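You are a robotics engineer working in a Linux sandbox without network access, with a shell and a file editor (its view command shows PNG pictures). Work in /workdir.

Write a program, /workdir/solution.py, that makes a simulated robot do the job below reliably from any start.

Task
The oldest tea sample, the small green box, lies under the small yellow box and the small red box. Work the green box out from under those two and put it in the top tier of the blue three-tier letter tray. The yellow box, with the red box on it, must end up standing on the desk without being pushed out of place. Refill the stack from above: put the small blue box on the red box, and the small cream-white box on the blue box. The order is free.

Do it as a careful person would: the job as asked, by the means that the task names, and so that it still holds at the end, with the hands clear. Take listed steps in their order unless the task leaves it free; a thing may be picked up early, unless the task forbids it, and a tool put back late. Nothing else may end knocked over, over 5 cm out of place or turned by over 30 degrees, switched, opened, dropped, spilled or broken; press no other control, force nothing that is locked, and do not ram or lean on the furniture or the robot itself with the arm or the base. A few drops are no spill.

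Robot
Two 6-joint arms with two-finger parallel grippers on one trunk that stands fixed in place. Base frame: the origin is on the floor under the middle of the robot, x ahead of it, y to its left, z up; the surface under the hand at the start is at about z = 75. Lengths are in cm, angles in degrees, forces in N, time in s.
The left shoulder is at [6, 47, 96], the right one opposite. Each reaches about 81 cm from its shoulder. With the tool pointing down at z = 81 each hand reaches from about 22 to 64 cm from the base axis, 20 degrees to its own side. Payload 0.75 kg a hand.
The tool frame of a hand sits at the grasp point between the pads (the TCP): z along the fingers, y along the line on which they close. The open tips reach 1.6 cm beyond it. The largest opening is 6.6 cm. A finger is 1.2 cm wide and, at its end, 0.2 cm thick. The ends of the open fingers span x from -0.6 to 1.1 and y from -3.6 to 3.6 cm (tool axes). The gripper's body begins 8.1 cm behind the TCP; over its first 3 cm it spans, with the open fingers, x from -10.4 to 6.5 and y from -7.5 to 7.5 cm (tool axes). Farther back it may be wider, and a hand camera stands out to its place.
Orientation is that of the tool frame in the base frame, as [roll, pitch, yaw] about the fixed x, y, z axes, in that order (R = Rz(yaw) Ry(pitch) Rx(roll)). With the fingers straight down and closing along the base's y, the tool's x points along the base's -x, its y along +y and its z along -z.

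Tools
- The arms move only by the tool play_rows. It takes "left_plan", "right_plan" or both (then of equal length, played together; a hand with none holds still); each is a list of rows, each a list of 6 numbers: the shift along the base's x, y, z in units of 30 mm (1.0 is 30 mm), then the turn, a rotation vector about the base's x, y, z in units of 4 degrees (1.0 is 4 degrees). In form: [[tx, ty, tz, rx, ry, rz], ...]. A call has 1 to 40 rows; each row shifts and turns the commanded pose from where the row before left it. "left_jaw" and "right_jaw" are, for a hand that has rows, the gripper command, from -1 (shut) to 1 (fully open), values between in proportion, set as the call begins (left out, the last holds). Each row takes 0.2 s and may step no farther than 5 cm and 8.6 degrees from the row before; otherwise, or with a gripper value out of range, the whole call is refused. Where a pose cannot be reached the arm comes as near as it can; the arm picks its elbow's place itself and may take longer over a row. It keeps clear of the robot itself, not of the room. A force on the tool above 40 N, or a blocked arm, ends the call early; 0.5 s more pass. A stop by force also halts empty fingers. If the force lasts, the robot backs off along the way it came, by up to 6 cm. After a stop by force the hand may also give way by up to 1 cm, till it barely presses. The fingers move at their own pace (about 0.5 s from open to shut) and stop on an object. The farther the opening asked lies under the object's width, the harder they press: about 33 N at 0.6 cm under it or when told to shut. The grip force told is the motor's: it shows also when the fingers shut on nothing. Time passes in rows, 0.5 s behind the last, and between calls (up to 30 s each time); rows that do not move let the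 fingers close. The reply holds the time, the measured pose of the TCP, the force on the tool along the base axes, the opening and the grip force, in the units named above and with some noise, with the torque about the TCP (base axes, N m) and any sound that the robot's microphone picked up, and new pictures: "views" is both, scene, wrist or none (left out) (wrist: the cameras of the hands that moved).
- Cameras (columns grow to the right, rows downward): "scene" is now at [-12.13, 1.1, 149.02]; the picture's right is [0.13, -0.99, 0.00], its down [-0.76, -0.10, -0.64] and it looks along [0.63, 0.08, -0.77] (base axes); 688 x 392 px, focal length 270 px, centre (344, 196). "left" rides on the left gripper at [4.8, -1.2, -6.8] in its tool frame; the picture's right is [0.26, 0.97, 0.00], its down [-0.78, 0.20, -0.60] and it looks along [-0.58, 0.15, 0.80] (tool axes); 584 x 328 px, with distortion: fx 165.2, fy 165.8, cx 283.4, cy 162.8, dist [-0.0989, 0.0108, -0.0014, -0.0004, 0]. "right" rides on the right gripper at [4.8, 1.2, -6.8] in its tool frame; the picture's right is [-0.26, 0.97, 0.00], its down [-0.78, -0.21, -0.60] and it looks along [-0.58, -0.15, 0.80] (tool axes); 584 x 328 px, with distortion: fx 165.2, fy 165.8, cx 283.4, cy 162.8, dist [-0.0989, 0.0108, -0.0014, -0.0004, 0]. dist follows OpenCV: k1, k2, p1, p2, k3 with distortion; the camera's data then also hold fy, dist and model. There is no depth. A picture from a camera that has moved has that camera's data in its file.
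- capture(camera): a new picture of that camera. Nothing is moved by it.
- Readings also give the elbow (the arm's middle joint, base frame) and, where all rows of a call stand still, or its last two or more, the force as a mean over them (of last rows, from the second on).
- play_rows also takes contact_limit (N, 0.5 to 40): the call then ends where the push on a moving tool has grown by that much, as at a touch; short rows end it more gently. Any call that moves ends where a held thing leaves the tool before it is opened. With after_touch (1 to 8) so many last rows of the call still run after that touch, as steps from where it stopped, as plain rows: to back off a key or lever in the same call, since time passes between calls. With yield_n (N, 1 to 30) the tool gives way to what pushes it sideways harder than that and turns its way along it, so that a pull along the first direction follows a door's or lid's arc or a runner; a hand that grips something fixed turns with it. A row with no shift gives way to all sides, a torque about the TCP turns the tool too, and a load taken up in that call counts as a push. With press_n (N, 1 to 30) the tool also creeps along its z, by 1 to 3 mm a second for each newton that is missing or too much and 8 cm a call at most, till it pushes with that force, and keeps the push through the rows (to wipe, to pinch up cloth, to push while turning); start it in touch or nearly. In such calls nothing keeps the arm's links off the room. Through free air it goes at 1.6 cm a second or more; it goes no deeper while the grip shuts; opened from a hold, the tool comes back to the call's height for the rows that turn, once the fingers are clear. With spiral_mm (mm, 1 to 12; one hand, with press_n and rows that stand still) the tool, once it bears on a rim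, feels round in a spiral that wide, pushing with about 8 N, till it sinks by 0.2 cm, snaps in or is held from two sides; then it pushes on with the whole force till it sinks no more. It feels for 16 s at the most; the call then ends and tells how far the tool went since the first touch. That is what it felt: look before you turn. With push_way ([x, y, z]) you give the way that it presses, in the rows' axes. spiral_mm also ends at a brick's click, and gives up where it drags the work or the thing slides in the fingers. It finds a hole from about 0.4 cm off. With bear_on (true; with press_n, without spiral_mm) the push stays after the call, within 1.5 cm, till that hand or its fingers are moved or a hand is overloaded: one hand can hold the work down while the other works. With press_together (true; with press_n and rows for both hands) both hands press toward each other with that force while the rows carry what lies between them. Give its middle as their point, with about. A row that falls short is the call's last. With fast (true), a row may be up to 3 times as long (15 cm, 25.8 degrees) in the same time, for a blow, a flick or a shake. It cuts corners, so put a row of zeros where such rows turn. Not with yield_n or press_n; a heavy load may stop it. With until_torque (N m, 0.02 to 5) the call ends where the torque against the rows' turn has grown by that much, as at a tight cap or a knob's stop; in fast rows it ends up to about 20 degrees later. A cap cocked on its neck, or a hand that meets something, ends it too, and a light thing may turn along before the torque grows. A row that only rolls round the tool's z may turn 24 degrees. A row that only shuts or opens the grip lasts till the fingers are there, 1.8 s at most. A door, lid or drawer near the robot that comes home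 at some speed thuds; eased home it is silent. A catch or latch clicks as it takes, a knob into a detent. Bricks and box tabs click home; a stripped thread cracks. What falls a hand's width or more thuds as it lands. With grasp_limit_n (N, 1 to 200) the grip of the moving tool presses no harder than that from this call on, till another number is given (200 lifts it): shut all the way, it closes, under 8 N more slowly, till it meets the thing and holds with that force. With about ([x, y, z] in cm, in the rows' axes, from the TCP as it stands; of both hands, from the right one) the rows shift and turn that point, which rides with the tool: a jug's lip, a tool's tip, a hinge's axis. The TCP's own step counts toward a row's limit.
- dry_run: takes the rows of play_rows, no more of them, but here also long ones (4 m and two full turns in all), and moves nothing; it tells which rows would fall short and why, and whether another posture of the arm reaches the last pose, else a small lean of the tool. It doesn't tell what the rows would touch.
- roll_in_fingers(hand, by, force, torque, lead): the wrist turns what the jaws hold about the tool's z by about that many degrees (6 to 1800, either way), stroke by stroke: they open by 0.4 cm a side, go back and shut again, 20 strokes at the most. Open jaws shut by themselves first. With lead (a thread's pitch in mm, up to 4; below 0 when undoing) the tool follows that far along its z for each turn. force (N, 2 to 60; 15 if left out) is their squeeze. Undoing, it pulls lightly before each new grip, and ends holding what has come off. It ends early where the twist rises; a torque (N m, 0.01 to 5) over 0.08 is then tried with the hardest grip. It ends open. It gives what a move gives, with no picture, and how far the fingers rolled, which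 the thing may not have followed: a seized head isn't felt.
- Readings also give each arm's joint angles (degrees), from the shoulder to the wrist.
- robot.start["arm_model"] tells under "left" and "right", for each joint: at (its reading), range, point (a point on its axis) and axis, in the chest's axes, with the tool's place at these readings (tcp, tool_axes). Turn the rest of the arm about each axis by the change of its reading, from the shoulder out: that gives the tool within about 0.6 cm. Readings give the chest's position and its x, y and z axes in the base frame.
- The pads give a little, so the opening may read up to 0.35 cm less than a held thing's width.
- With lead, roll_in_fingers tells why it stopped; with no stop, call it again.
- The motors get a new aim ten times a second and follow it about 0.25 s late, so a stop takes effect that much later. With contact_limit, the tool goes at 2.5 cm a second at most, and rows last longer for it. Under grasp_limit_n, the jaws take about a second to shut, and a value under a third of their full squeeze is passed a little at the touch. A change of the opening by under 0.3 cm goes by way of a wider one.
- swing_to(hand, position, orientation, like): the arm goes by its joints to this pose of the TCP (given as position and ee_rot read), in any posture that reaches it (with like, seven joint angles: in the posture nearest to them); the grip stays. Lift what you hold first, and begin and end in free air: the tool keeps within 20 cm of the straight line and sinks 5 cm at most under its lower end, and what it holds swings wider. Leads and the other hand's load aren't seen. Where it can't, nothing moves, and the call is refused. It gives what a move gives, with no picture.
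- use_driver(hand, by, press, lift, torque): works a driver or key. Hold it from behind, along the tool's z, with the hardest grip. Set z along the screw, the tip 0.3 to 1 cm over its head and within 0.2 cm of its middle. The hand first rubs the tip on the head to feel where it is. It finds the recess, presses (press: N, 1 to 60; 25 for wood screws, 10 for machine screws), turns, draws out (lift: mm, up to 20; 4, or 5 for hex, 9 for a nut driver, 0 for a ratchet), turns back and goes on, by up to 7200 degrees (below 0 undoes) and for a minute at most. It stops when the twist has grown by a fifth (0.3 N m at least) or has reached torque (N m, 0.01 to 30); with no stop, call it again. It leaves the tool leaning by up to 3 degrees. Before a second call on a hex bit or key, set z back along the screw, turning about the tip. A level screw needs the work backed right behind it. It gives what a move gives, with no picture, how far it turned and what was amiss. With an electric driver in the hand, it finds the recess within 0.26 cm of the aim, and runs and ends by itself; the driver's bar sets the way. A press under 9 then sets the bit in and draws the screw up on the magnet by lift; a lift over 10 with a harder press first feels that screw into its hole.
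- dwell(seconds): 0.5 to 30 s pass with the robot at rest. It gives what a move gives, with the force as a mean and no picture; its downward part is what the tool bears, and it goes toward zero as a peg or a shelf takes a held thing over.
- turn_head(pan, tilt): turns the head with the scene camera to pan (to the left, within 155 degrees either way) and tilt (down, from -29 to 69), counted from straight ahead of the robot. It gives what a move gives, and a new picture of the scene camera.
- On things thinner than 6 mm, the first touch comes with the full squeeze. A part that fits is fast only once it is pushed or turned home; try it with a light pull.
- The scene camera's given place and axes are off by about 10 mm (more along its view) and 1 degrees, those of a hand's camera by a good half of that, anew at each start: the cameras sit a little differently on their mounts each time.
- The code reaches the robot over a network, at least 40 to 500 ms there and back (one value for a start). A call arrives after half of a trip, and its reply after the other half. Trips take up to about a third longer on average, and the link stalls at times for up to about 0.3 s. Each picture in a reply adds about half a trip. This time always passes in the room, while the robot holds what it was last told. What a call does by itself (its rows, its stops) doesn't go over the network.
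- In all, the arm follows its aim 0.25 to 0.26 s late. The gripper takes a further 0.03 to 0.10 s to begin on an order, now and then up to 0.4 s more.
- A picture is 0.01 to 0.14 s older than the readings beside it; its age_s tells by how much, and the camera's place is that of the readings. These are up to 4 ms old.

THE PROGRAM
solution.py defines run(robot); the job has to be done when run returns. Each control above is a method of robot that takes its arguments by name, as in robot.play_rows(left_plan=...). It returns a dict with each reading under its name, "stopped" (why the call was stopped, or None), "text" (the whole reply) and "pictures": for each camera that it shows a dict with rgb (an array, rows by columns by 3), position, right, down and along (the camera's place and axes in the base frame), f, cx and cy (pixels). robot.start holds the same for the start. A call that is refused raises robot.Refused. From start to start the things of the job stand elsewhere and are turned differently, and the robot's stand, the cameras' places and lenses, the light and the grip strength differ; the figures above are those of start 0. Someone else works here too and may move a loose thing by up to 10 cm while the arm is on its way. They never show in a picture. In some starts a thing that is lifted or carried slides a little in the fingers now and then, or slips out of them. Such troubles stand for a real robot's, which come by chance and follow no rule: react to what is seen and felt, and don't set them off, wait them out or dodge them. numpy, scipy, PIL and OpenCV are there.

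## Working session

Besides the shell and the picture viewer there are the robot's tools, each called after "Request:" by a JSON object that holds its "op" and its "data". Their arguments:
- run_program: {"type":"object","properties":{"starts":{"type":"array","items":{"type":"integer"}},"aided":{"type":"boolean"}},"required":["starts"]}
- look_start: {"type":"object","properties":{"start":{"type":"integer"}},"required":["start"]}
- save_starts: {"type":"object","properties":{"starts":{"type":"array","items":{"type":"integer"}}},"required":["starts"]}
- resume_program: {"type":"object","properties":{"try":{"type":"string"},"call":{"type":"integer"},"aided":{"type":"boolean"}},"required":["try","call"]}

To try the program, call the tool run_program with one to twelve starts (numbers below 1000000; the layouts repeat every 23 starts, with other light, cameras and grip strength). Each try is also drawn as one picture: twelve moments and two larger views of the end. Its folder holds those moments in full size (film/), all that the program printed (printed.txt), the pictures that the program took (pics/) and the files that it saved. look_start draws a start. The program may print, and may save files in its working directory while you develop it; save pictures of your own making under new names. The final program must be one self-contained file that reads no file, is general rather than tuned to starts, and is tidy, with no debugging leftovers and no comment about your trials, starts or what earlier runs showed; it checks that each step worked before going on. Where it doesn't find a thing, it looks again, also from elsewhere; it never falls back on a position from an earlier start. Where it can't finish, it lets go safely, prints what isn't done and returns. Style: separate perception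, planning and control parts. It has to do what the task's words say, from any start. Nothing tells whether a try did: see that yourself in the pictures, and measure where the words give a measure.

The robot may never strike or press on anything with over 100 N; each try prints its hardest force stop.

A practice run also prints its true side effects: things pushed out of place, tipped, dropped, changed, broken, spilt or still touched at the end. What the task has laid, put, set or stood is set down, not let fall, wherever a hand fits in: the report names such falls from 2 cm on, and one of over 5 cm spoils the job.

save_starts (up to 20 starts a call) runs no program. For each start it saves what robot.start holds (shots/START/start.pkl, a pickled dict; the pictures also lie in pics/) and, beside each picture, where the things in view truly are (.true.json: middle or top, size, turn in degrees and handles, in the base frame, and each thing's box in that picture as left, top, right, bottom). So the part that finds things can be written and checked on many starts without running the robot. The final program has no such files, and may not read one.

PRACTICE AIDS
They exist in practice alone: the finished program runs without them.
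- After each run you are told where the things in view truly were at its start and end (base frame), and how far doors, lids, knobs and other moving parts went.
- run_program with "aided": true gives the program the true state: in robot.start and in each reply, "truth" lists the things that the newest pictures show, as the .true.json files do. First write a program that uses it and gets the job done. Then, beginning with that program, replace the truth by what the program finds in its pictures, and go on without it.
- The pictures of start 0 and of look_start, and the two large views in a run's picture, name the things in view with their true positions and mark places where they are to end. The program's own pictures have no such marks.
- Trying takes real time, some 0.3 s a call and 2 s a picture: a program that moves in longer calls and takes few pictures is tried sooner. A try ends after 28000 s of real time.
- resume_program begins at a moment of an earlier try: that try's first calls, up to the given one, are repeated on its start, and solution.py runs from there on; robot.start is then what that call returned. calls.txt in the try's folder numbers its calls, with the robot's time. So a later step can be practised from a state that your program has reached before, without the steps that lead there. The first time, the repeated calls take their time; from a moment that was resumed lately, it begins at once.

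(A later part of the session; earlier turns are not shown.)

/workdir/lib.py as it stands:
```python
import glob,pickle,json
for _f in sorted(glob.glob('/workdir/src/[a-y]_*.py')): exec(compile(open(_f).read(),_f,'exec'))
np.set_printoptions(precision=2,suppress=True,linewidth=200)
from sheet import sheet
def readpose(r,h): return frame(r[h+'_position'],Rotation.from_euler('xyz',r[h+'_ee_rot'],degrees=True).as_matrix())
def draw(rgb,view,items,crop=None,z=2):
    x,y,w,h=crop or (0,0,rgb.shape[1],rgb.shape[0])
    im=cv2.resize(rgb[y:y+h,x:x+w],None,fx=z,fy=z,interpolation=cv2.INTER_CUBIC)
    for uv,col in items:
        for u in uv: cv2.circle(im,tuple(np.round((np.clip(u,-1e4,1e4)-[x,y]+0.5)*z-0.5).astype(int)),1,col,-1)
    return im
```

```bash
cd /workdir && cut -c1-210 runs/018_start55/trace.txt | head -90
```

```text
> work
> calibrate left
> calibrate right
> search 
  #1 t4 l n12 to (32.00 31.00 107.00 az-0.0 t0.0) miss [-0.14  0.16  0.74] [-0.6  0.1  0.1] F[12. -8.  7.] w6.60  
  #2 t8 r n7 to (30.00 -33.00 107.00 az-0.0 t0.0) miss [-0.16 -0.06  0.25] [0.2 0.4 0.1] F[11.  8.  8.] w6.60  
LOOK 0 #3 [-0.67  0.4   0.5  -0.2   0.57  0.36] green[s0.95 n71 32.0 1.6 -0] blue[s1.00 n40 42.3 -17.3 38] white[s0.93 n25 22.5 -11.9 67] tray[s0.94 n169 65.2 -1.7 0] cpu 6.6
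  #4 t20 r n11 to (34.00 -9.00 101.00 az-0.0 t-5.0) miss [ 0.09 -0.15 -0.54] [-0.5 -0.5 -0.3] F[-13. -18.  -8.] w6.60  
LOOK 1 #5 [-0.04  0.34  0.28  0.59 -0.59  1.68] green[s0.95 n74 32.0 1.1 0] blue[s1.00 n28 42.3 -17.7 38] tray[s0.94 n85 65.3 -2.3 -0] cpu 1.0
  #6 t26 r n13 to (36.00 -16.00 99.00 az50.0 t15.0) miss [-0.11  0.12  0.03] [0.1 1.3 0.4] F[13. 14.  3.] w6.60  
LOOK 2 #7 [-0.38  0.1  -0.14 -0.63 -0.76  0.32] green[s0.96 n64 31.7 0.9 -0] blue[s1.00 n26 42.0 -17.7 38] tray[s0.90 n142 64.8 -2.1 1] cpu 0.8
  #8 t34 r n15 to (25.00 3.00 99.00 az-0.0 t45.0) miss [ 0.2  -0.03 -0.37] [-1.2 -0.8  0.1] F[ -2. -21.  -3.] w6.60  
LOOK 3 #9 [-0.25  0.08  0.45  1.8   0.44  0.36] green[s1.00 n47 31.8 1.0 0] blue[s1.00 n34 42.0 -17.7 39] tray[s0.98 n119 64.9 -2.2 0] cpu 0.6
  #10 t40 r n12 to (50.00 -7.00 108.00 az25.0 t45.0) miss [-0.01  0.2  -0.23] [-0.   1.2 -0.2] F[-15. -15.  -6.] w6.60  
LOOK 4 #11 [ 0.07  0.   -0.15 -0.86 -0.96 -0.31] tray[s1.00 n106 64.8 -2.2 0] cpu 0.2
  #12 t46 r n15 to (30.00 -33.00 107.00 az-0.0 t0.0) miss [-0.05 -0.01  1.37] [ 0.1 -1.4 -0.6] F[12.  8.  6.] w6.60  
  #13 t50 l n11 to (34.00 8.00 103.00 az-40.0 t15.0) miss [ 0.04  0.19 -0.76] [0.7 0.7 0. ] F[-8. 13. -4.] w6.60  
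LOOK 5 #14 [ 0.    0.23  0.14  1.15 -1.39  0.  ] green[s0.95 n79 31.8 1.0 0] white[s1.00 n33 22.5 -12.4 68] tray[s0.95 n136 65.1 -2.2 0] cpu 0.6
> ease
> stand_by
  #15 t58 r n15 to (24.19 0.97 90.79 az0.0 t50.0) miss [ 0.07 -0.41 -0.75] [-1.1  0.1 -0. ] F[0. 4. 6.] w6.60  
LOOK 6 #16 [-0.07  0.09 -0.06  1.12  0.35  0.68] tray[s0.97 n108 64.9 -2.2 1] green[s1.00 n58 31.9 1.0 0] blue[s0.97 n35 42.2 -17.9 38] white[s1.00 n22 22.4 -12.4 67] cpu 0.6
  #17 t63 l n12 to (32.35 0.98 96.45 az0.0 t-10.0) miss [-0.12 -0.16 -0.12] [ 0.7 -1.  -0.4] F[-16.  23.  -7.] w6.60  
> take left yellow Grasp(flip=0, tilt=-10, back=-0.5, up=1.7, lean=0)
  #18 t65 l n1 to (32.38 0.96 96.45 az0.1 t-10.0) miss [ 0.04 -0.04  0.01] [0.1 0.1 0.4] F[ 12. -20.   1.] w6.60  
LOOK 7 #19 [-0.37 -0.09  0.02 -0.6  -2.24  0.7 ] tray[s0.84 n73 65.8 -1.9 0] green[s1.00 n35 31.7 1.0 1] white[s1.00 n26 22.5 -12.5 67] cpu 0.6
  #20 t69 l n2 to (32.20 0.96 93.25 az0.5 t-10.0) miss [-0.11  0.43  0.05] [0.1 0.1 0.1] F[ 1. -3.  6.] w6.60  
LOOK 8 #21 [ 0.16 -0.04 -0.2   0.55  1.14  0.12] tray[s0.95 n56 65.0 -2.0 0] green[s1.00 n35 31.7 1.0 1] white[s1.00 n22 22.3 -12.4 68] cpu 0.6
  #22 t73 l n2 to (32.18 1.01 90.95 az0.6 t-10.0) miss [ 0.16 -0.05 -0.01] [-0.2 -0.   0.3] F[ 17. -25.   1.] w6.60  
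  #23 t75 l n1 to (32.18 1.01 90.95 az0.6 t-10.0) miss [-0.02 -0.01  0.1 ] [-0.2 -0.   0.2] F[ 18. -25.   1.] w6.60  
LOOK 9 #24 [ 0.05  0.05  0.02 -0.06  0.62 -0.05] tray[s0.97 n60 64.7 -2.1 1] green[s1.00 n35 31.7 1.0 1] white[s1.00 n21 22.3 -12.5 68] cpu 0.6
  #25 t79 l n3 to (32.20 1.05 89.56 az0.7 t-10.5) miss [-0.09  0.13 -0.04] [ 0.2  0.2 -0.1] F[ 2. -3.  6.] w6.60  
  #26 t81 l n3 to (32.20 1.04 88.03 az0.7 t-10.4) miss [ 0.03 -0.12  0.25] [-0.2 -0.2 -0. ] F[ 3. -3.  6.] w6.60  
  #27 t83 l n3 to (32.20 1.03 86.50 az0.7 t-10.2) miss [-0.09  0.08  0.14] [ 0. -0. -0.] F[0. 1. 5.] w6.60  
  #28 t85 l n3 to (32.20 1.03 84.98 az0.8 t-10.1) miss [ 0.   -0.01  0.18] [-0.3 -0.2 -0.2] F[ 3. -2.  6.] w6.60  
  #29 t87 l n3 to (32.20 1.02 83.45 az0.8 t-10.0) miss [-0.03 -0.11  0.25] [-0.4 -0.3  0.1] F[ 2. -3.  6.] w6.60  
  #30 t89 l n1 to (32.20 1.02 83.45 az0.8 t-10.0) miss [ 0.11 -0.24  0.16] [-0.3 -0.3 -0.1] F[-13.  20.   1.] w6.60  
  #31 jaw l 0.0 -> w5.83 moved [ 0.01 -0.02 -0.01  0.    0.    0.  ] F[-3.  4.  3.] 13.1
  #32 t94 l n4 to (32.32 0.76 85.60 az0.7 t-9.7) miss [ 0.17 -0.3  -0.04] [-0.4 -0.2 -0. ] F[ 1. -2. -9.] w5.83  
  #33 t96 l n1 to (32.32 0.76 85.60 az0.7 t-9.7) miss [-0.11  0.15 -0.35] [0.5 0.4 0. ] F[ 14. -22.  -5.] w5.83  
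> pull
  #34 t98 l n6 to (36.12 0.79 85.60 az0.7 t-9.7) miss [-0.42  0.1  -0.46] [ 0.5  0.5 -0. ] F[-17.  22.  -1.] w5.83  
  #35 t100 l n1 to (36.12 0.79 85.60 az0.7 t-9.7) miss [ 0.03  0.02 -0.28] [ 0.2 -0.2 -0.1] F[-5.  6.  1.] w5.83  
  #36 t102 l n1 to (36.12 0.79 85.60 az0.7 t-9.7) miss [ 0.37 -0.39  0.9 ] [-0.8 -0.8 -0.2] F[-6.  7. -7.] w5.83  
   held yellow [-0.07  0.11 -0.06  0.1   0.3   0.09]
LOOK 10 #37 [-0.06  0.14  0.07 -0.06 -0.51 -0.11] green[s0.82 n9 31.7 0.9 0] blue[s1.00 n11 42.2 -17.8 38] cpu 0.3
  #38 t106 l n2 to (36.04 0.67 85.56 az0.7 t-9.4) miss [-0.06  0.38 -0.12] [ 0.1  0.3 -0.1] F[ 2. -3.  5.] w5.83  
  #39 t108 l n1 to (36.04 0.67 85.56 az0.7 t-9.4) miss [ 0.23 -0.08 -0.04] [-0.5 -0.1  0.4] F[-17.  24.  -1.] w5.83  
  #40 t109 l n1 to (36.04 0.67 85.56 az0.7 t-9.4) miss [-0.07  0.03 -0.03] [0.1 0.4 0.2] F[ 10. -13.  -5.] w5.83  
   held yellow [-0.    0.03  0.   -0.19 -0.02 -0.05]
LOOK 11 #41 [-0.01 -0.06 -0.08  0.05  0.53 -0.19] tray[s0.90 n19 64.9 -2.0 1] green[s0.83 n10 31.7 0.9 0] cpu 0.5
> stand_by
> take right green Grasp(flip=0, tilt=50, back=2.5, up=1.7, lean=4)
  #42 t114 r n3 to (28.57 0.87 87.50 az0.5 t50.0) miss [-0.18 -0.13 -0.05] [-0.3 -0.   0.3] F[ -4. -18.   4.] w6.60  
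LOOK 12 #43 [-0.12  0.15  0.09 -0.17  0.17  0.17] tray[s1.00 n28 64.9 -2.0 1] green[s1.00 n21 31.7 0.8 -0] blue[s0.94 n30 42.3 -17.8 39] white[s1.00 n11 22.3 -12.5 67] cpu 0.5
  #44 t118 r n2 to (28.84 0.84 84.31 az-0.0 t50.0) miss [0.08 0.08 0.23] [ 0.4 -0.  -0.2] F[-1.  1.  5.] w6.60  
LOOK 13 #45 [ 0.    0.05 -0.04  0.05  0.09  0.02] tray[s0.67 n35 64.8 -2.0 1] green[s1.00 n27 31.7 0.8 -0] blue[s0.97 n19 42.3 -17.9 39] white[s1.00 n13 22.4 -12.5 67] cpu 0.7
  #46 t122 r n2 to (29.02 0.85 82.02 az-0.2 t50.0) miss [-0.01 -0.02  0.15] [ 0.3 -0.2  0.3] F[-0.  5.  5.] w6.60  
  #47 t124 r n1 to (29.02 0.85 82.02 az-0.2 t50.0) miss [0.04 0.17 0.07] [0.5 0.2 0. ] F[ -4. -19.   5.] w6.60  
  #48 t125 r n1 to (29.02 0.85 82.02 az-0.2 t50.0) miss [0.05 0.08 0.01] [ 0.2  0.1 -0.2] F[1. 4. 4.] w6.60  
LOOK 14 #49 [-0.01 -0.   -0.08  0.01 -0.01 -0.06] tray[s0.95 n37 64.8 -2.0 1] green[s0.98 n35 31.8 0.8 0] blue[s1.00 n12 42.3 -17.8 39] white[s1.00 n9 22.4 -12.6 67] cpu 0.5
  #50 t129 r n3 to (29.16 0.86 80.42 az-0.1 t49.9) miss [-0.01 -0.24  0.1 ] [-0.5 -0.3 -0.1] F[0. 3. 5.] w6.60  
  #51 t132 r n3 to (29.27 0.84 78.95 az0.2 t50.0) miss [-0.06 -0.06  0.13] [-0.1  0.1  0.1] F[ -4. -17.   7.] w6.60  
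  #52 jaw r 0.0 -> w5.81 moved [ 0.03  0.17 -0.02  0.13 -0.   -0.05] F[ -3. -15.   6.] 14.0
  #53 t136 r n1 to (29.24 0.95 79.41 az0.2 t49.9) miss [-0.    0.   -0.17] [ 0.1  0.1 -0. ] F[  3.  15. -11.] w5.81  
  #54 t138 r n5 to (29.23 3.77 79.41 az4.2 t49.9) miss [ 0.08 -0.34 -0.26] [-0.2  0.2 -0.3] F[ -3. -18.   6.] w5.81  
  #55 t140 r n1 to (29.23 3.77 79.41 az4.2 t49.9) miss [ 0.06  0.13 -0.05] [-0.   0.1  0. ] F[ -2. -20.   6.] w5.81  
  #56 t143 r n8 to (29.29 8.13 79.41 az14.2 t49.9) miss [-0.06 -0.22 -0.28] [-0.7 -0.  -0.2] F[ -4. -20.   7.] w5.81  
  #57 t144 r n1 to (29.29 8.13 79.41 az14.2 t49.9) miss [-0.07  0.07 -0.08] [-0.1 -0.   0.2] F[-1. -2. -9.] w5.81  
  #58 t148 r n7 to (29.02 8.50 83.86 az17.2 t49.9) miss [-0.1   0.17 -0.27] [0.3 0.3 0.2] F[ 4. 24. -9.] w5.81  
  #59 t149 r n1 to (29.02 8.50 83.86 az17.2 t49.9) miss [-0.03  0.03 -0.25] [-0.3  0.   0.3] F[ 3. 17. -9.] w5.81  
  #60 t152 r n9 to (24.32 8.49 87.36 az17.2 t49.9) miss [ 0.27 -0.21 -0.33] [-0.5 -0.2  0. ] F[ 4. 23. -8.] w5.81  
  #61 t154 r n1 to (24.32 8.49 87.36 az17.2 t49.9) miss [-0.05 -0.15 -0.3 ] [-0.4  0.3 -0.1] F[ 1. -4. -8.] w5.81  
  #62 t156 r n1 to (24.32 8.49 87.36 az17.2 t49.9) miss [-0.07 -0.09 -0.14] [-0.1  0.1 -0.2] F[ 1. -1. -8.] w5.81  
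> restore
   held yellow [-0.    0.02  0.   -0.13 -0.03 -0.09]
LOOK 15 #63 [-0.    0.01  0.    0.03 -0.    0.05] tray[s0.96 n21 64.8 -2.1 1] cpu 0.2
  #64 t161 l n9 to (32.24 0.60 82.06 az0.6 t-9.4) miss [ 0.09  0.23 -0.18] [ 0.6  0.2 -0.1] F[ 16. -23.  -5.] w5.83  
  #65 t162 l n1 to (32.24 0.60 82.06 az0.6 t-9.4) miss [-0.05  0.11 -0.17] [ 0.3 -0.1  0.3] F[ 16. -23.  -5.] w5.83  
> lower left 
  #66 t164 l n4 to (32.24 0.60 80.06 az0.6 t-9.4) miss [-0.25  0.27 -0.15] [0.6 0.5 0.1] F[-8. 14.  3.] w5.83  
  #67 t166 l n1 to (32.24 0.60 80.06 az0.6 t-9.4) miss [-0.06 -0.09 -0.01] [-0.3 -0.  -0.3] F[-12.  18.   3.] w5.83  
  #68 t168 l n4 to (32.24 0.60 78.66 az0.6 t-9.4) miss [ 0.1  -0.29  0.49] [-0.6 -0.3 -0. ] F[ 2. -2.  6.] w5.83  
  #70 jaw l 6.6 -> w6.60 moved [ 0.03 -0.05 -0.02 -0.2  -0.1   0.03] F[ 6. -8.  1.] 0.1
> withdraw left
  #71 t175 l n4 to (32.07 0.26 82.60 az0.7 t-9.0) miss [ 0.07  0.14 -0.64] [0.5 0.3 0. ] F[ 0. -0. -9.] w6.60  
  #72 t177 l n4 to (31.84 0.40 85.46 az0.8 t-9.3) miss [-0.04  0.06 -0.34] [0.4 0.4 0.1] F[ 1. -0. -9.] w6.60  
  #73 t179 l n4 to (31.50 0.46 88.62 az0.9 t-9.7) miss [ 0.01 -0.09 -0.27] [ 0.3 -0.1 -0.1] F[ 1. -0. -8.] w6.60  
> inspect left yellow
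  #74 t182 l n6 to (31.43 6.38 91.35 az0.8 t-9.6) miss [-0.25  0.04  0.16] [ 0.4  0.4 -0.1] F[ 2. -3.  5.] w6.60  
```

```bash
cd /workdir && ls runs/018_start55 runs/018_start55/film | head -40; cat runs/018_start55/printed.txt; cat t_gap2.py; cat truthw.py | head -40
```

```text
runs/018_start55:
calls.pkl
calls.txt
film
film.png
looks.pkl.gz
pics
printed.txt
solution.py
trace.txt

runs/018_start55/film:
00_0s.png
01_26s.png
02_46s.png
03_69s.png
04_94s.png
05_122s.png
06_147s.png
07_190s.png
08_239s.png
09_300s.png
10_359s.png
11_438s.png
pair [ 0.16 -0.36] [ 0.16 -0.39]
from lib import *
def test(HOLD,EASE,PULL,WAY,y0=0.8):
    EASE=np.array(EASE,float)
    home=level((32,y0,DESK+BOX[2]),0)
    aloft=home@frame(2*BOX[2]*UP+EASE)
    H=aloft@inverse(HOLD.grip())
    pair=[tea_box('yellow',aloft),tea_box('red',shifted(aloft,4.5*UP))]
    hp=hand_parts(H,5.8); pts=hand_points(5.8); R=Limb('right'); g=tea_box('green',home)
    print(HOLD,EASE,PULL,'holder spare %.1f'%Limb('left').posture([H])[0][0])
    def rep(Ps,Gs,tag,p):
        print('  ',tag,'hand-pair %.2f hand-holder %.2f'%(clearance(Ps,p,pair).min(),clearance(Ps,p,hp).min()),
      'green-pair %.2f green-holder %.2f'%(clearance(Gs,BOX_POINTS,pair).min(),clearance(Gs,BOX_POINTS,hp).min()),'plate %.2f'%clearance(Ps,p,[PLATE]).min(),'clut %.2f'%(clearance(Gs,BOX_POINTS,[CLUTTER.moved(frame(home[:3,3]))]).min()),'spare %.1f'%Limb('right').posture(shifted_all(Ps))[0].min())
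    def shifted_all(Ps): return [shifted(P,(0,5.8-y0,0)) for P in Ps]
    rep([PULL.pose(g,d) for d in np.linspace(8.6,0,12)],[home],'in',HAND_POINTS)
    st=[np.eye(4)]+[level(*w) for w in WAY]
    for w,a,b in zip(WAY,st,st[1:]):
        Gs=home@np.array(between(a,b,0.5)); rep(Gs@inverse(PULL.grip()),Gs,w,pts)
W=(((0, 0, 0.35), 0), ((0, 3, 0.35), 4), ((0, 7.8, 0.35), 14), ((-0.3, 8.3, 4.8), 17), ((-5, 8.3, 8.3), 17))
test(HOLD,EASE,PULL,W)
test(Grasp(0,-10,-0.7,1.7,0),(3.6,0,2.0),PULL,W)
test(Grasp(0,-10,-0.5,1.7,0),(3.8,0,2.0),PULL,W)
test(Grasp(0,-8,-0.5,1.7,0),(4.0,0,2.2),PULL,W)
from lib import *
def true_world(i,done=()):
    T=json.load(open(f'shots/{i}/pics/000_scene.true.json'))['things']
    for n in('left','right'): T+=json.load(open(f'shots/{i}/pics/000_{n}.true.json'))['things']
    tb=sorted({(*t['centre'],wrap(t['yaw']+90,180)) for t in T if t['name'].startswith('tea')})
    sy=[t[1] for t in tb if t[2]>85][0]
    st=sorted([t for t in tb if t[:2]==(32,sy)],key=lambda t:t[2]); lo=sorted([t for t in tb if t[:2]!=(32,sy)],key=lambda t:-t[0])
    s=pickle.load(open(f'shots/{i}/start.pkl','rb')); v=View(s['pictures']['scene'])
    def blue(t): c=v.project(v.stated,np.array(t[:3])).astype(int); return -v.pure['blue'][c[1]-12:c[1]+12,c[0]-12:c[0]+12].sum()
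    lo.sort(key=blue); W=World()
    for c,t,on in zip(('green','yellow','red','blue','white'),st+lo,(None,'green','green',None,None)): W.add(tea_box(c,level(np.array(t[:3])+(0,0,.05),t[3]),(.6,2)),on)
    W.add(letter_tray(frame(np.r_[[t['top'][:2] for t in T if 'tier' in t['name']][0],75]),(.6,2))); return W
```

```bash
cd /workdir && cut -c1-230 runs/018_start47/trace.txt | awk '/> transfer/{f=1} f' | head -90
```

```text
> transfer blue 
  #78 t180 r n18 to (30.00 -33.00 107.00 az-0.0 t0.0) miss [-0.09 -0.11  1.7 ] [-0.8 -1.8  0.1] F[10.  7.  5.] w6.59  
  #79 t184 l n16 to (39.60 -4.63 87.45 az-36.9 t30.0) miss [-0.08  0.44 -1.18] [0.8 0.7 0.4] F[-8. 16.  3.] w6.59  
> take left blue Grasp(flip=180, tilt=30, back=-1, up=0.7, lean=15.0)
  #80 t186 l n1 to (39.60 -4.63 87.45 az-36.9 t30.0) miss [ 0.07 -0.26 -0.15] [-0.4 -0.4 -0.5] F[ 2. -1. -9.] w6.59  
LOOK 16 #81 [ 0.43  0.59 -0.33 -2.15 -1.78  2.64] tray[s0.98 n86 64.9 3.3 -0] blue[s1.00 n42 40.8 -5.8 142] cpu 0.4
  #82 t189 l n2 to (40.24 -5.38 84.36 az-38.3 t30.0) miss [-0.24 -0.01 -0.02] [-0.   0.2 -0.4] F[-10.  19.   2.] w6.59  
LOOK 17 #83 [-0.05 -0.04  0.07 -0.53 -0.27 -0.23] tray[s0.99 n66 64.9 3.4 -0] blue[s1.00 n50 40.8 -5.8 142] cpu 0.3
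  #84 t193 l n2 to (40.74 -5.74 82.14 az-38.3 t30.0) miss [-0.11  0.17 -0.17] [ 0.2  0.1 -0.2] F[-10.  18.   4.] w6.59  
  #85 t194 l n1 to (40.74 -5.74 82.14 az-38.3 t30.0) miss [ 0.21 -0.22  0.49] [-0.5 -0.4  0.1] F[-11.  20.   3.] w6.59  
  #86 t196 l n1 to (40.74 -5.74 82.14 az-38.3 t30.0) miss [ 0.02  0.1  -0.04] [0.2 0.1 0.2] F[-0.  0.  4.] w6.59  
LOOK 18 #87 [-0.02 -0.01 -0.06  0.01 -0.05 -0.04] tray[s0.97 n56 65.0 3.3 0] blue[s1.00 n50 40.9 -5.8 142] cpu 0.3
  #88 t199 l n3 to (41.04 -5.89 80.65 az-38.1 t29.9) miss [-0.2   0.08  0.02] [ 0.3  0.3 -0.1] F[-10.  18.   5.] w6.59  
  #89 t201 l n3 to (41.34 -6.16 79.30 az-38.2 t30.0) miss [ 0.13 -0.22  0.41] [-0.5 -0.1 -0.1] F[-9. 16.  4.] w6.59  
  #90 t202 l n1 to (41.34 -6.16 79.30 az-38.2 t30.0) miss [ 0.07 -0.08  0.11] [-0.3 -0.1 -0.2] F[ 2. -5.  4.] w6.59  
  #91 t204 l n3 to (41.64 -6.42 77.95 az-38.2 t30.0) miss [0.06 0.04 0.31] [-0.  -0.3  0.3] F[-10.  19.   6.] w6.59  
  #92 t206 l n1 to (41.64 -6.42 77.95 az-38.2 t30.0) miss [ 0.07 -0.27  0.44] [-0.5 -0.2 -0. ] F[-12.  19.   6.] w6.59  
  #93 jaw l 0.0 -> w5.81 moved [ 0.07 -0.17  0.07 -0.52 -0.08 -0.01] F[-4.  7.  4.] 15.4
  #94 t210 l n4 to (41.78 -6.86 82.46 az-38.2 t30.8) miss [ 0.14 -0.14 -0.13] [ 0.1 -0.2  0.2] F[ 1. -2. -9.] w5.81  
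> put left 
  #95 t215 l n10 to (33.41 0.75 90.96 az0.8 t30.8) miss [0.11 0.17 0.19] [ 1.  -0.3  0.2] F[ 1. -2.  5.] w5.81  
   held blue [-0.11  0.1   0.04  0.16  0.1   0.31]
LOOK 19 #96 [-0.05  0.09 -0.47  1.98  3.84 -0.74] tray[s1.00 n28 65.7 3.3 0] yellow[s0.87 n9 31.3 6.6 1] cpu 0.4
  #97 t218 l n3 to (32.68 6.62 90.94 az0.8 t30.9) miss [-0.16 -0.3   0.2 ] [-0.4 -0.3 -0.3] F[  5. -17.  -3.] w5.81  
   held blue [ 0.01  0.   -0.01  0.21  0.04  0.29]
LOOK 20 #98 [ 0.11  0.08 -0.13  0.4  -0.65  1.03] tray[s0.98 n45 65.5 3.2 -0] cpu 0.2
> lower left 
  #99 t222 l n3 to (32.67 6.52 89.74 az1.4 t31.4) miss [0.01 0.   0.24] [ 0.1 -0.2 -0.2] F[-0. -2.  5.] w5.81  
  #100 t224 l n3 to (32.69 6.63 88.44 az1.2 t31.0) miss [-0.04 -0.    0.08] [-0.2  0.   0.1] F[-0. -2.  6.] w5.81  
  #101 t226 l n4 to (32.69 6.63 87.04 az1.2 t31.0) miss [0.03 0.06 0.36] [-0.2 -0.1  0.1] F[-2.  0.  7.] w5.81  
  #103 jaw l 6.6 -> w6.59 moved [-0.04  0.02 -0.1   0.08  0.2   0.06] F[-2.  2.  2.] 0.1
  #104 t231 l n4 to (32.69 6.63 90.94 az1.2 t31.0) miss [ 0.18  0.04 -0.28] [ 0.3 -0.1 -0. ] F[ 1. -1. -9.] w6.59  
  #105 t233 l n1 to (32.69 6.63 90.94 az1.2 t31.0) miss [-0.1   0.09 -0.12] [0.2 0.3 0.2] F[  6. -17.  -4.] w6.59  
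> inspect left blue
  #106 t236 l n4 to (32.74 0.71 93.82 az1.4 t30.7) miss [ 0.13  0.03 -0.36] [ 0.3 -0.2  0.1] F[-5. 18. -1.] w6.59  
LOOK 21 #107 [-0.38 -0.1   0.05 -0.16  0.4  -0.61] tray[s1.00 n105 65.1 3.4 0] yellow[s0.89 n26 32.0 6.6 1] blue[s1.00 n40 31.0 6.8 1] cpu 0.5
   singly ('blue', array([31.02,  6.81]), 1)
> transfer white 
  #108 t242 l n14 to (32.00 31.00 107.00 az-0.0 t0.0) miss [ 0.1  -0.26  0.72] [-0.5  0.   0.4] F[ 2. -2. -7.] w6.59  
  #110 t253 r n39 to (25.54 -7.19 87.45 az-158.4 t30.0) miss [-0.   -0.39 -0.66] [-2.  1.  0.] F[-12. -18.  -0.] w6.59  
> take right white Grasp(flip=180, tilt=30, back=-1, up=0.7, lean=15.0)
  #111 t254 r n1 to (25.54 -7.19 87.45 az-158.4 t30.0) miss [ 0.05 -0.09  0.07] [-0.5  0.1  0.1] F[14. 20. -3.] w6.59  
LOOK 22 #112 [-0.44  0.6   1.2   3.29  5.43  1.54] white[s1.00 n25 24.3 -8.0 21] cpu 0.3
  #113 t258 r n2 to (25.71 -7.43 87.45 az-159.2 t30.0) miss [-0.04  0.14  0.24] [0.6 0.1 0.6] F[14. 20. -3.] w6.59  
  #114 t259 r n2 to (24.94 -7.73 84.36 az-159.2 t30.0) miss [ 0.02 -0.06  0.05] [ 0.1 -0.3 -0.1] F[2. 2. 4.] w6.59  
LOOK 23 #115 [0. 0. 0. 0. 0. 0.]  cpu 0.5
> TROUBLE take the white box is not seen where it was
the white box is not seen where it was
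> search 
  #117 t272 r n39 to (30.00 -33.00 107.00 az-0.0 t0.0) miss [0.08 0.38 0.44] [-1.5  1.5  0.6] F[ -1.   1. -10.] w6.59  
LOOK 24 #118 [-1.01  0.1   0.57  0.09 -0.94 -1.06] tray[s0.99 n178 65.2 3.5 0] white[s0.98 n40 25.8 -14.6 26] yellow[s0.98 n53 31.9 6.5 0] green[s0.97 n35 61.7 -1.2 41] cpu 2.8
  #119 t280 r n11 to (34.00 -9.00 101.00 az-0.0 t-5.0) miss [ 0.07 -0.09 -0.8 ] [-0.5  0.4 -0.4] F[-13. -16.  -7.] w6.59  
LOOK 25 #120 [-0.04 -0.06 -0.44  4.36  6.69 -0.93] tray[s0.95 n59 65.2 3.6 0] white[s1.00 n19 26.0 -14.6 26] yellow[s0.99 n101 31.9 6.6 2] cpu 0.8
> transfer white 
  #122 t294 r n44 to (30.24 -12.53 87.00 az-154.0 t50.0) miss [-0.24 -0.26 -0.24] [-1.5  1.   0.2] F[-19. -19.   2.] w6.59  
> take right white Grasp(flip=180, tilt=50, back=0.5, up=0.7, lean=25.0)
  #123 t295 r n1 to (30.24 -12.53 87.00 az-154.0 t50.0) miss [-0.09 -0.08  0.01] [-0.5  0.4  0.4] F[-2. -3. -6.] w6.59  
LOOK 26 #124 [ 0.78  0.16  0.54  1.16  7.83 -1.87] white[s0.97 n28 26.4 -14.7 26] cpu 0.3
  #125 t299 r n3 to (29.44 -13.25 84.10 az-154.0 t50.0) miss [ 0.11 -0.    0.26] [0.6 0.1 0.2] F[16. 19. -6.] w6.59  
LOOK 27 #126 [ 0.    0.11 -0.15 -0.24 -0.02 -0.89] white[s0.87 n33 26.6 -14.8 26] cpu 0.4
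  #127 t302 r n2 to (28.76 -13.75 82.02 az-154.1 t50.0) miss [-0.01 -0.03  0.07] [-0.2 -0.5 -0.4] F[5. 4. 4.] w6.59  
LOOK 28 #128 [-0.04  0.04 -0.01 -0.14 -0.53 -0.26] white[s0.91 n39 26.6 -14.8 26] cpu 0.3
  #129 t306 r n3 to (28.14 -14.02 80.68 az-154.4 t49.4) miss [-0.04 -0.08 -0.05] [0.1 0.3 0.3] F[5. 4. 4.] w6.59  
  #130 t307 r n3 to (27.61 -14.32 79.32 az-154.1 t49.7) miss [0.06 0.06 0.15] [-0.  -0.3 -0.1] F[5. 5. 4.] w6.59  
  #131 t309 r n3 to (27.08 -14.61 77.95 az-153.9 t50.0) miss [0.12 0.06 0.17] [ 0.1 -0.3  0. ] F[5. 5. 4.] w6.59  
  #132 jaw r 0.0 -> w5.81 moved [-0.07 -0.06 -0.07 -0.04  0.09  0.  ] F[5. 5. 5.] 14.3
  #133 t314 r n4 to (27.13 -14.61 82.05 az-153.8 t49.8) miss [0.26 0.4  0.02] [ 1.  -0.5  0.3] F[11. 13. -9.] w5.81  
> put right 
  #135 t325 r n41 to (30.40 6.85 95.05 az2.2 t49.8) miss [-0.05 -0.12 -0.64] [-2.   1.2 -0.2] F[1. 6. 5.] w5.81  
   held white [-0.12 -0.03  0.05 -0.68  1.75 -0.2 ]
LOOK 29 #136 [ 0.17  0.   -0.8   1.86  6.19  0.4 ] tray[s1.00 n24 64.9 3.6 0] cpu 0.2
  #137 t329 r n5 to (30.63 0.86 95.05 az2.2 t49.8) miss [0.09 0.23 0.56] [ 0.6 -0.1 -0.2] F[ 3. 20. -2.] w5.81  
   held white [-0.03  0.01  0.   -0.16 -0.54 -0.21]
LOOK 30 #138 [ 0.13 -0.73 -0.31  0.12 -0.56 -1.39] tray[s1.00 n15 64.1 4.3 1] yellow[s1.00 n11 31.8 7.1 2] cpu 0.4
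  #139 t333 r n4 to (30.20 7.34 94.95 az1.4 t51.0) miss [ 0.02 -0.04 -0.56] [-0.4  0.2  0.1] F[ -2. -24.  -1.] w5.81  
  #140 t335 r n1 to (30.20 7.34 94.95 az1.4 t51.0) miss [ 0.04  0.16 -0.07] [ 0.1 -0.  -0. ] F[ 0. -6. -8.] w5.81  
   held white [ 0.01  0.    0.   -0.09  0.09  0.08]
LOOK 31 #141 [0. 0. 0. 0. 0. 0.]  cpu 0.0
> lower right 
  #142 t338 r n3 to (30.22 7.43 93.72 az1.4 t51.1) miss [-0.05 -0.23 -0.17] [-0.3  0.   0.1] F[1. 5. 5.] w5.81  
  #143 t340 r n2 to (30.21 7.34 92.46 az1.4 t51.1) miss [-0.03 -0.08 -0.12] [-0.5  0.  -0.1] F[-1. -4.  3.] w5.81  
  #144 t342 r n4 to (30.21 7.34 91.06 az1.4 t51.1) miss [-0.04  0.01  0.54] [-0.1 -0.3  0.1] F[-0.  6.  8.] w5.81  
  #146 jaw r 6.6 -> w6.59 moved [-0.04 -0.03 -0.14  0.04  0.3  -0.12] F[0. 7. 3.] 0.0
  #147 t348 r n4 to (30.21 7.34 94.96 az1.4 t51.1) miss [-0.11  0.3  -0.09] [ 0.3 -0.1  0.3] F[-0. -4. -8.] w6.59  
  #148 t349 r n1 to (30.21 7.34 94.96 az1.4 t51.1) miss [-0.03 -0.    0.02] [ 0. -0. -0.] F[ 3. 24. -3.] w6.59  
> inspect right white
  #149 t352 r n7 to (21.19 7.13 94.98 az1.3 t51.2) miss [ 0.27 -0.14 -0.2 ] [-0.5  0.3 -0.2] F[1. 5. 5.] w6.59  
LOOK 32 #150 [-0.35 -0.04 -0.13  0.06 -0.39 -0.37] tray[s0.85 n96 65.1 4.4 1] yellow[s1.00 n46 32.0 7.1 2] white[s1.00 n28 30.7 7.4 1] cpu 0.5
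   singly ('white', array([30.67,  7.37]), 1)
> check
```

```bash
cd /workdir && grep -E '^>|held|!!|singly|jaw' runs/018_start49/trace.txt | cut -c1-150; cut -c1-200 runs/018_start49/trace.txt | awk '/> pull/{f=1} f{n++} n&&n<28'
```

```text
> work
> calibrate left
> calibrate right
> search 
> ease
> stand_by
> take left yellow Grasp(flip=0, tilt=-10, back=-0.5, up=1.7, lean=0)
  #19 jaw l 0.0 -> w5.82 moved [-0.09  0.04 -0.14  0.1   0.2  -0.32] F[ 1. -1.  5.] 14.4
> pull
   held yellow [-0.11  0.06  1.52 -0.09  3.04  0.14]
> TROUBLE pull the yellow box has slid in the fingers
> put_back
   held yellow [-0.    0.01  0.   -0.07 -0.02 -0.01]
> lower left 
  #31 jaw l 6.6 -> w6.59 moved [-0.02  0.07  0.01  0.1   0.1   0.09] F[-4.  5. -1.] 0.1
> withdraw left
> ease
> stand_by
> take left yellow Grasp(flip=0, tilt=-10, back=-0.5, up=1.7, lean=0)
  #49 jaw l 0.0 -> w5.82 moved [ 0.06 -0.12 -0.05 -0.3  -0.19  0.05] F[ 2. -2.  5.] 14.4
> pull
   held yellow [-0.09  0.08  0.51  0.68  0.65  0.36]
   held yellow [-0.01  0.    0.   -0.01 -0.09  0.12]
> stand_by
> take right green Grasp(flip=0, tilt=50, back=2.5, up=1.7, lean=4)
  #69 jaw r 0.0 -> w5.82 moved [ 0.03  0.03  0.   -0.04 -0.2   0.22] F[-0.  4.  4.] 14.5
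> restore
   held yellow [-0.01  0.02  0.   -0.26 -0.11  0.02]
> lower left 
  #85 jaw l 6.6 -> w6.59 moved [ 0.03  0.02 -0.01  0.1  -0.2  -0.02] F[ 1. -1.  0.] 0.1
> withdraw left
> inspect left yellow
   singly ('yellow', array([31.85,  6.35]), 0) ('red', array([31.81,  6.41]), -1)
> deliver right
> put right 
   held green [-0.11 -0.04  0.06  0.06 -1.54 -0.76]
   held green [ 0.05 -0.02 -0.04  0.35  0.36  0.  ]
   held green [ 0.2   0.02  0.18 -0.26  5.04  0.46]
> lower right 
  #105 jaw r 6.6 -> w6.59 moved [ 0.04  0.    0.18  0.14 -0.14 -0.  ] F[-5. -3. -7.] 0.1
> inspect right green
   singly ('green', array([61.83, -3.13]), 40)
> transfer blue 
> take left blue Grasp(flip=180, tilt=30, back=-1, up=0.7, lean=15.0)
  #123 jaw l 0.0 -> w5.82 moved [ 0.02  0.02 -0.03  0.    0.    0.  ] F[ 2. -4.  3.] 14.9
> put left 
   held blue [-0.04  0.07  0.05  0.13  0.46  0.2 ]
   held blue [-0.    0.01 -0.01  0.07 -0.24 -0.33]
   held blue [-0.    0.    0.01 -0.   -0.01  0.06]
   held blue [ 0.    0.    0.   -0.18  0.06  0.  ]
> lower left 
  #137 jaw l 6.6 -> w6.59 moved [-0.01  0.    0.    0.    0.1  -0.  ] F[-2.  5. -1.] 0.0
> inspect left blue
   singly ('blue', array([31.54,  6.56]), 1)
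> transfer white 
> take right white Grasp(flip=180, tilt=30, back=1.5, up=0.7, lean=15.0)
  #154 jaw r 0.0 -> w5.82 moved [-0.03  0.01 -0.02  0.08  0.03  0.15] F[-1. -1.  6.] 13.8
> put right 
   held white [  0.14  -0.01  -0.36   0.85 -39.04  -0.07]
> TROUBLE put the right hand can't set the white box down there
> deliver right
> put right 
> TROUBLE put the right hand can't set the white box down there
> put right 
   held white [ 0.6   0.05  1.47 -0.05 81.93 -0.42]
> lower right 
  #187 jaw r 6.6 -> w6.59 moved [-0.05 -0.08 -0.1  -0.44  0.25 -0.2 ] F[-2. -6.  4.] 0.0
> transfer white 
> take right white Grasp(flip=0, tilt=40, back=0.5, up=0.7, lean=20.0)
  #201 jaw r 0.0 -> w5.82 moved [-0.02  0.   -0.04 -0.22  0.1   0.2 ] F[0. 2. 5.] 14.3
> put right 
   held white [  0.52  -0.15  -0.19  -1.02 -20.2    0.53]
   held white [-0.08  0.11  0.71  1.06 18.68 -0.26]
> lower right 
  #216 jaw r 6.6 -> w6.59 moved [-0.2  -0.12 -0.4  -0.79  0.92  0.11] F[ -5. -19.  -0.] 0.1
> inspect right white
   singly ('white', array([32.32,  6.64]), 0)
> check
> search 
> pull
  #21 t56 l n6 to (36.21 6.51 85.36 az-0.5 t-9.9) miss [-0.21 -0.09  0.01] [-0.4  0.4 -0.2] F[-16.  17.   3.] w5.89  
  #22 t57 l n1 to (36.21 6.51 85.36 az-0.5 t-9.9) miss [0.18 0.03 0.12] [ 0.1 -0.3 -0.1] F[-15.  18.  -1.] w5.89  
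  #23 t59 l n1 to (36.21 6.51 85.36 az-0.5 t-9.9) miss [ 0.15  0.09 -0.05] [ 0.  -0.2  0.3] F[ 3. -3.  4.] w5.89  
   held yellow [-0.11  0.06  1.52 -0.09  3.04  0.14]
LOOK 6 #24 [-0.03  0.    0.04  0.08 -0.07 -0.08] tray[s0.89 n17 64.9 2.9 1] cpu 0.3
> TROUBLE pull the yellow box has slid in the fingers
the yellow box has slid in the fingers
> put_back
   held yellow [-0.    0.01  0.   -0.07 -0.02 -0.01]
LOOK 7 #25 [-0.    0.   -0.01  0.02  0.04 -0.  ] tray[s0.89 n17 64.9 2.9 1] cpu 0.3
  #26 t64 l n3 to (36.29 6.62 86.91 az-0.3 t-9.8) miss [ 0.08 -0.13  0.17] [-0.3 -0.1 -0.1] F[ 7. -7. -6.] w5.89  
  #27 t66 l n6 to (32.39 6.39 86.91 az0.1 t-6.9) miss [0.02 0.05 0.04] [ 0.4  0.1 -0. ] F[ 14. -19.  -2.] w5.89  
> lower left 
  #28 t68 l n2 to (32.39 6.39 85.91 az0.1 t-6.9) miss [-0.04 -0.02 -0.01] [ 0.2 -0.   0.1] F[ 3. -5.  6.] w5.89  
  #29 t70 l n4 to (32.39 6.39 84.51 az0.1 t-6.9) miss [ 0.04 -0.24  0.64] [-0.9 -0.5  0.1] F[ 3. -6. 12.] w5.89  
  #31 jaw l 6.6 -> w6.59 moved [-0.02  0.07  0.01  0.1   0.1   0.09] F[-4.  5. -1.] 0.1
> withdraw left
  #32 t76 l n4 to (32.08 6.27 88.66 az0.2 t-6.6) miss [-0.1   0.47 -0.82] [ 0.7  0.6 -0.3] F[-2.  3. -9.] w6.59  
  #33 t78 l n4 to (31.68 6.74 91.34 az-0.1 t-7.2) miss [-0.    0.1  -0.28] [0.1 0.1 0.1] F[-1.  2. -9.] w6.59  
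  #34 t80 l n4 to (31.38 6.84 94.56 az0.0 t-7.3) miss [-0.04 -0.15  0.  ] [ 0.5  0.3 -0.1] F[-1.  3. -9.] w6.59  
> ease
> stand_by
  #35 t81 l n3 to (32.44 6.46 96.45 az-0.1 t-10.0) miss [-0.11 -0.02 -0.24] [0.4 0.  0.1] F[-13.  17.  -5.] w6.59  
> take left yellow Grasp(flip=0, tilt=-10, back=-0.5, up=1.7, lean=0)
  #36 t83 l n1 to (32.44 6.46 96.45 az-0.1 t-10.0) miss [-0.02 -0.04 -0.01] [0.  0.2 0.1] F[-3.  3. -9.] w6.59  
LOOK 8 #37 [-0.52 -0.12  0.1  -0.24 -2.28 -0.31] tray[s0.86 n66 65.9 3.2 -0] green[s1.00 n36 31.7 6.4 -1] blue[s1.00 n11 44.8 -4.4 159] white[s0.90 n14 26.0 -18.1 14] cpu 0.8
```

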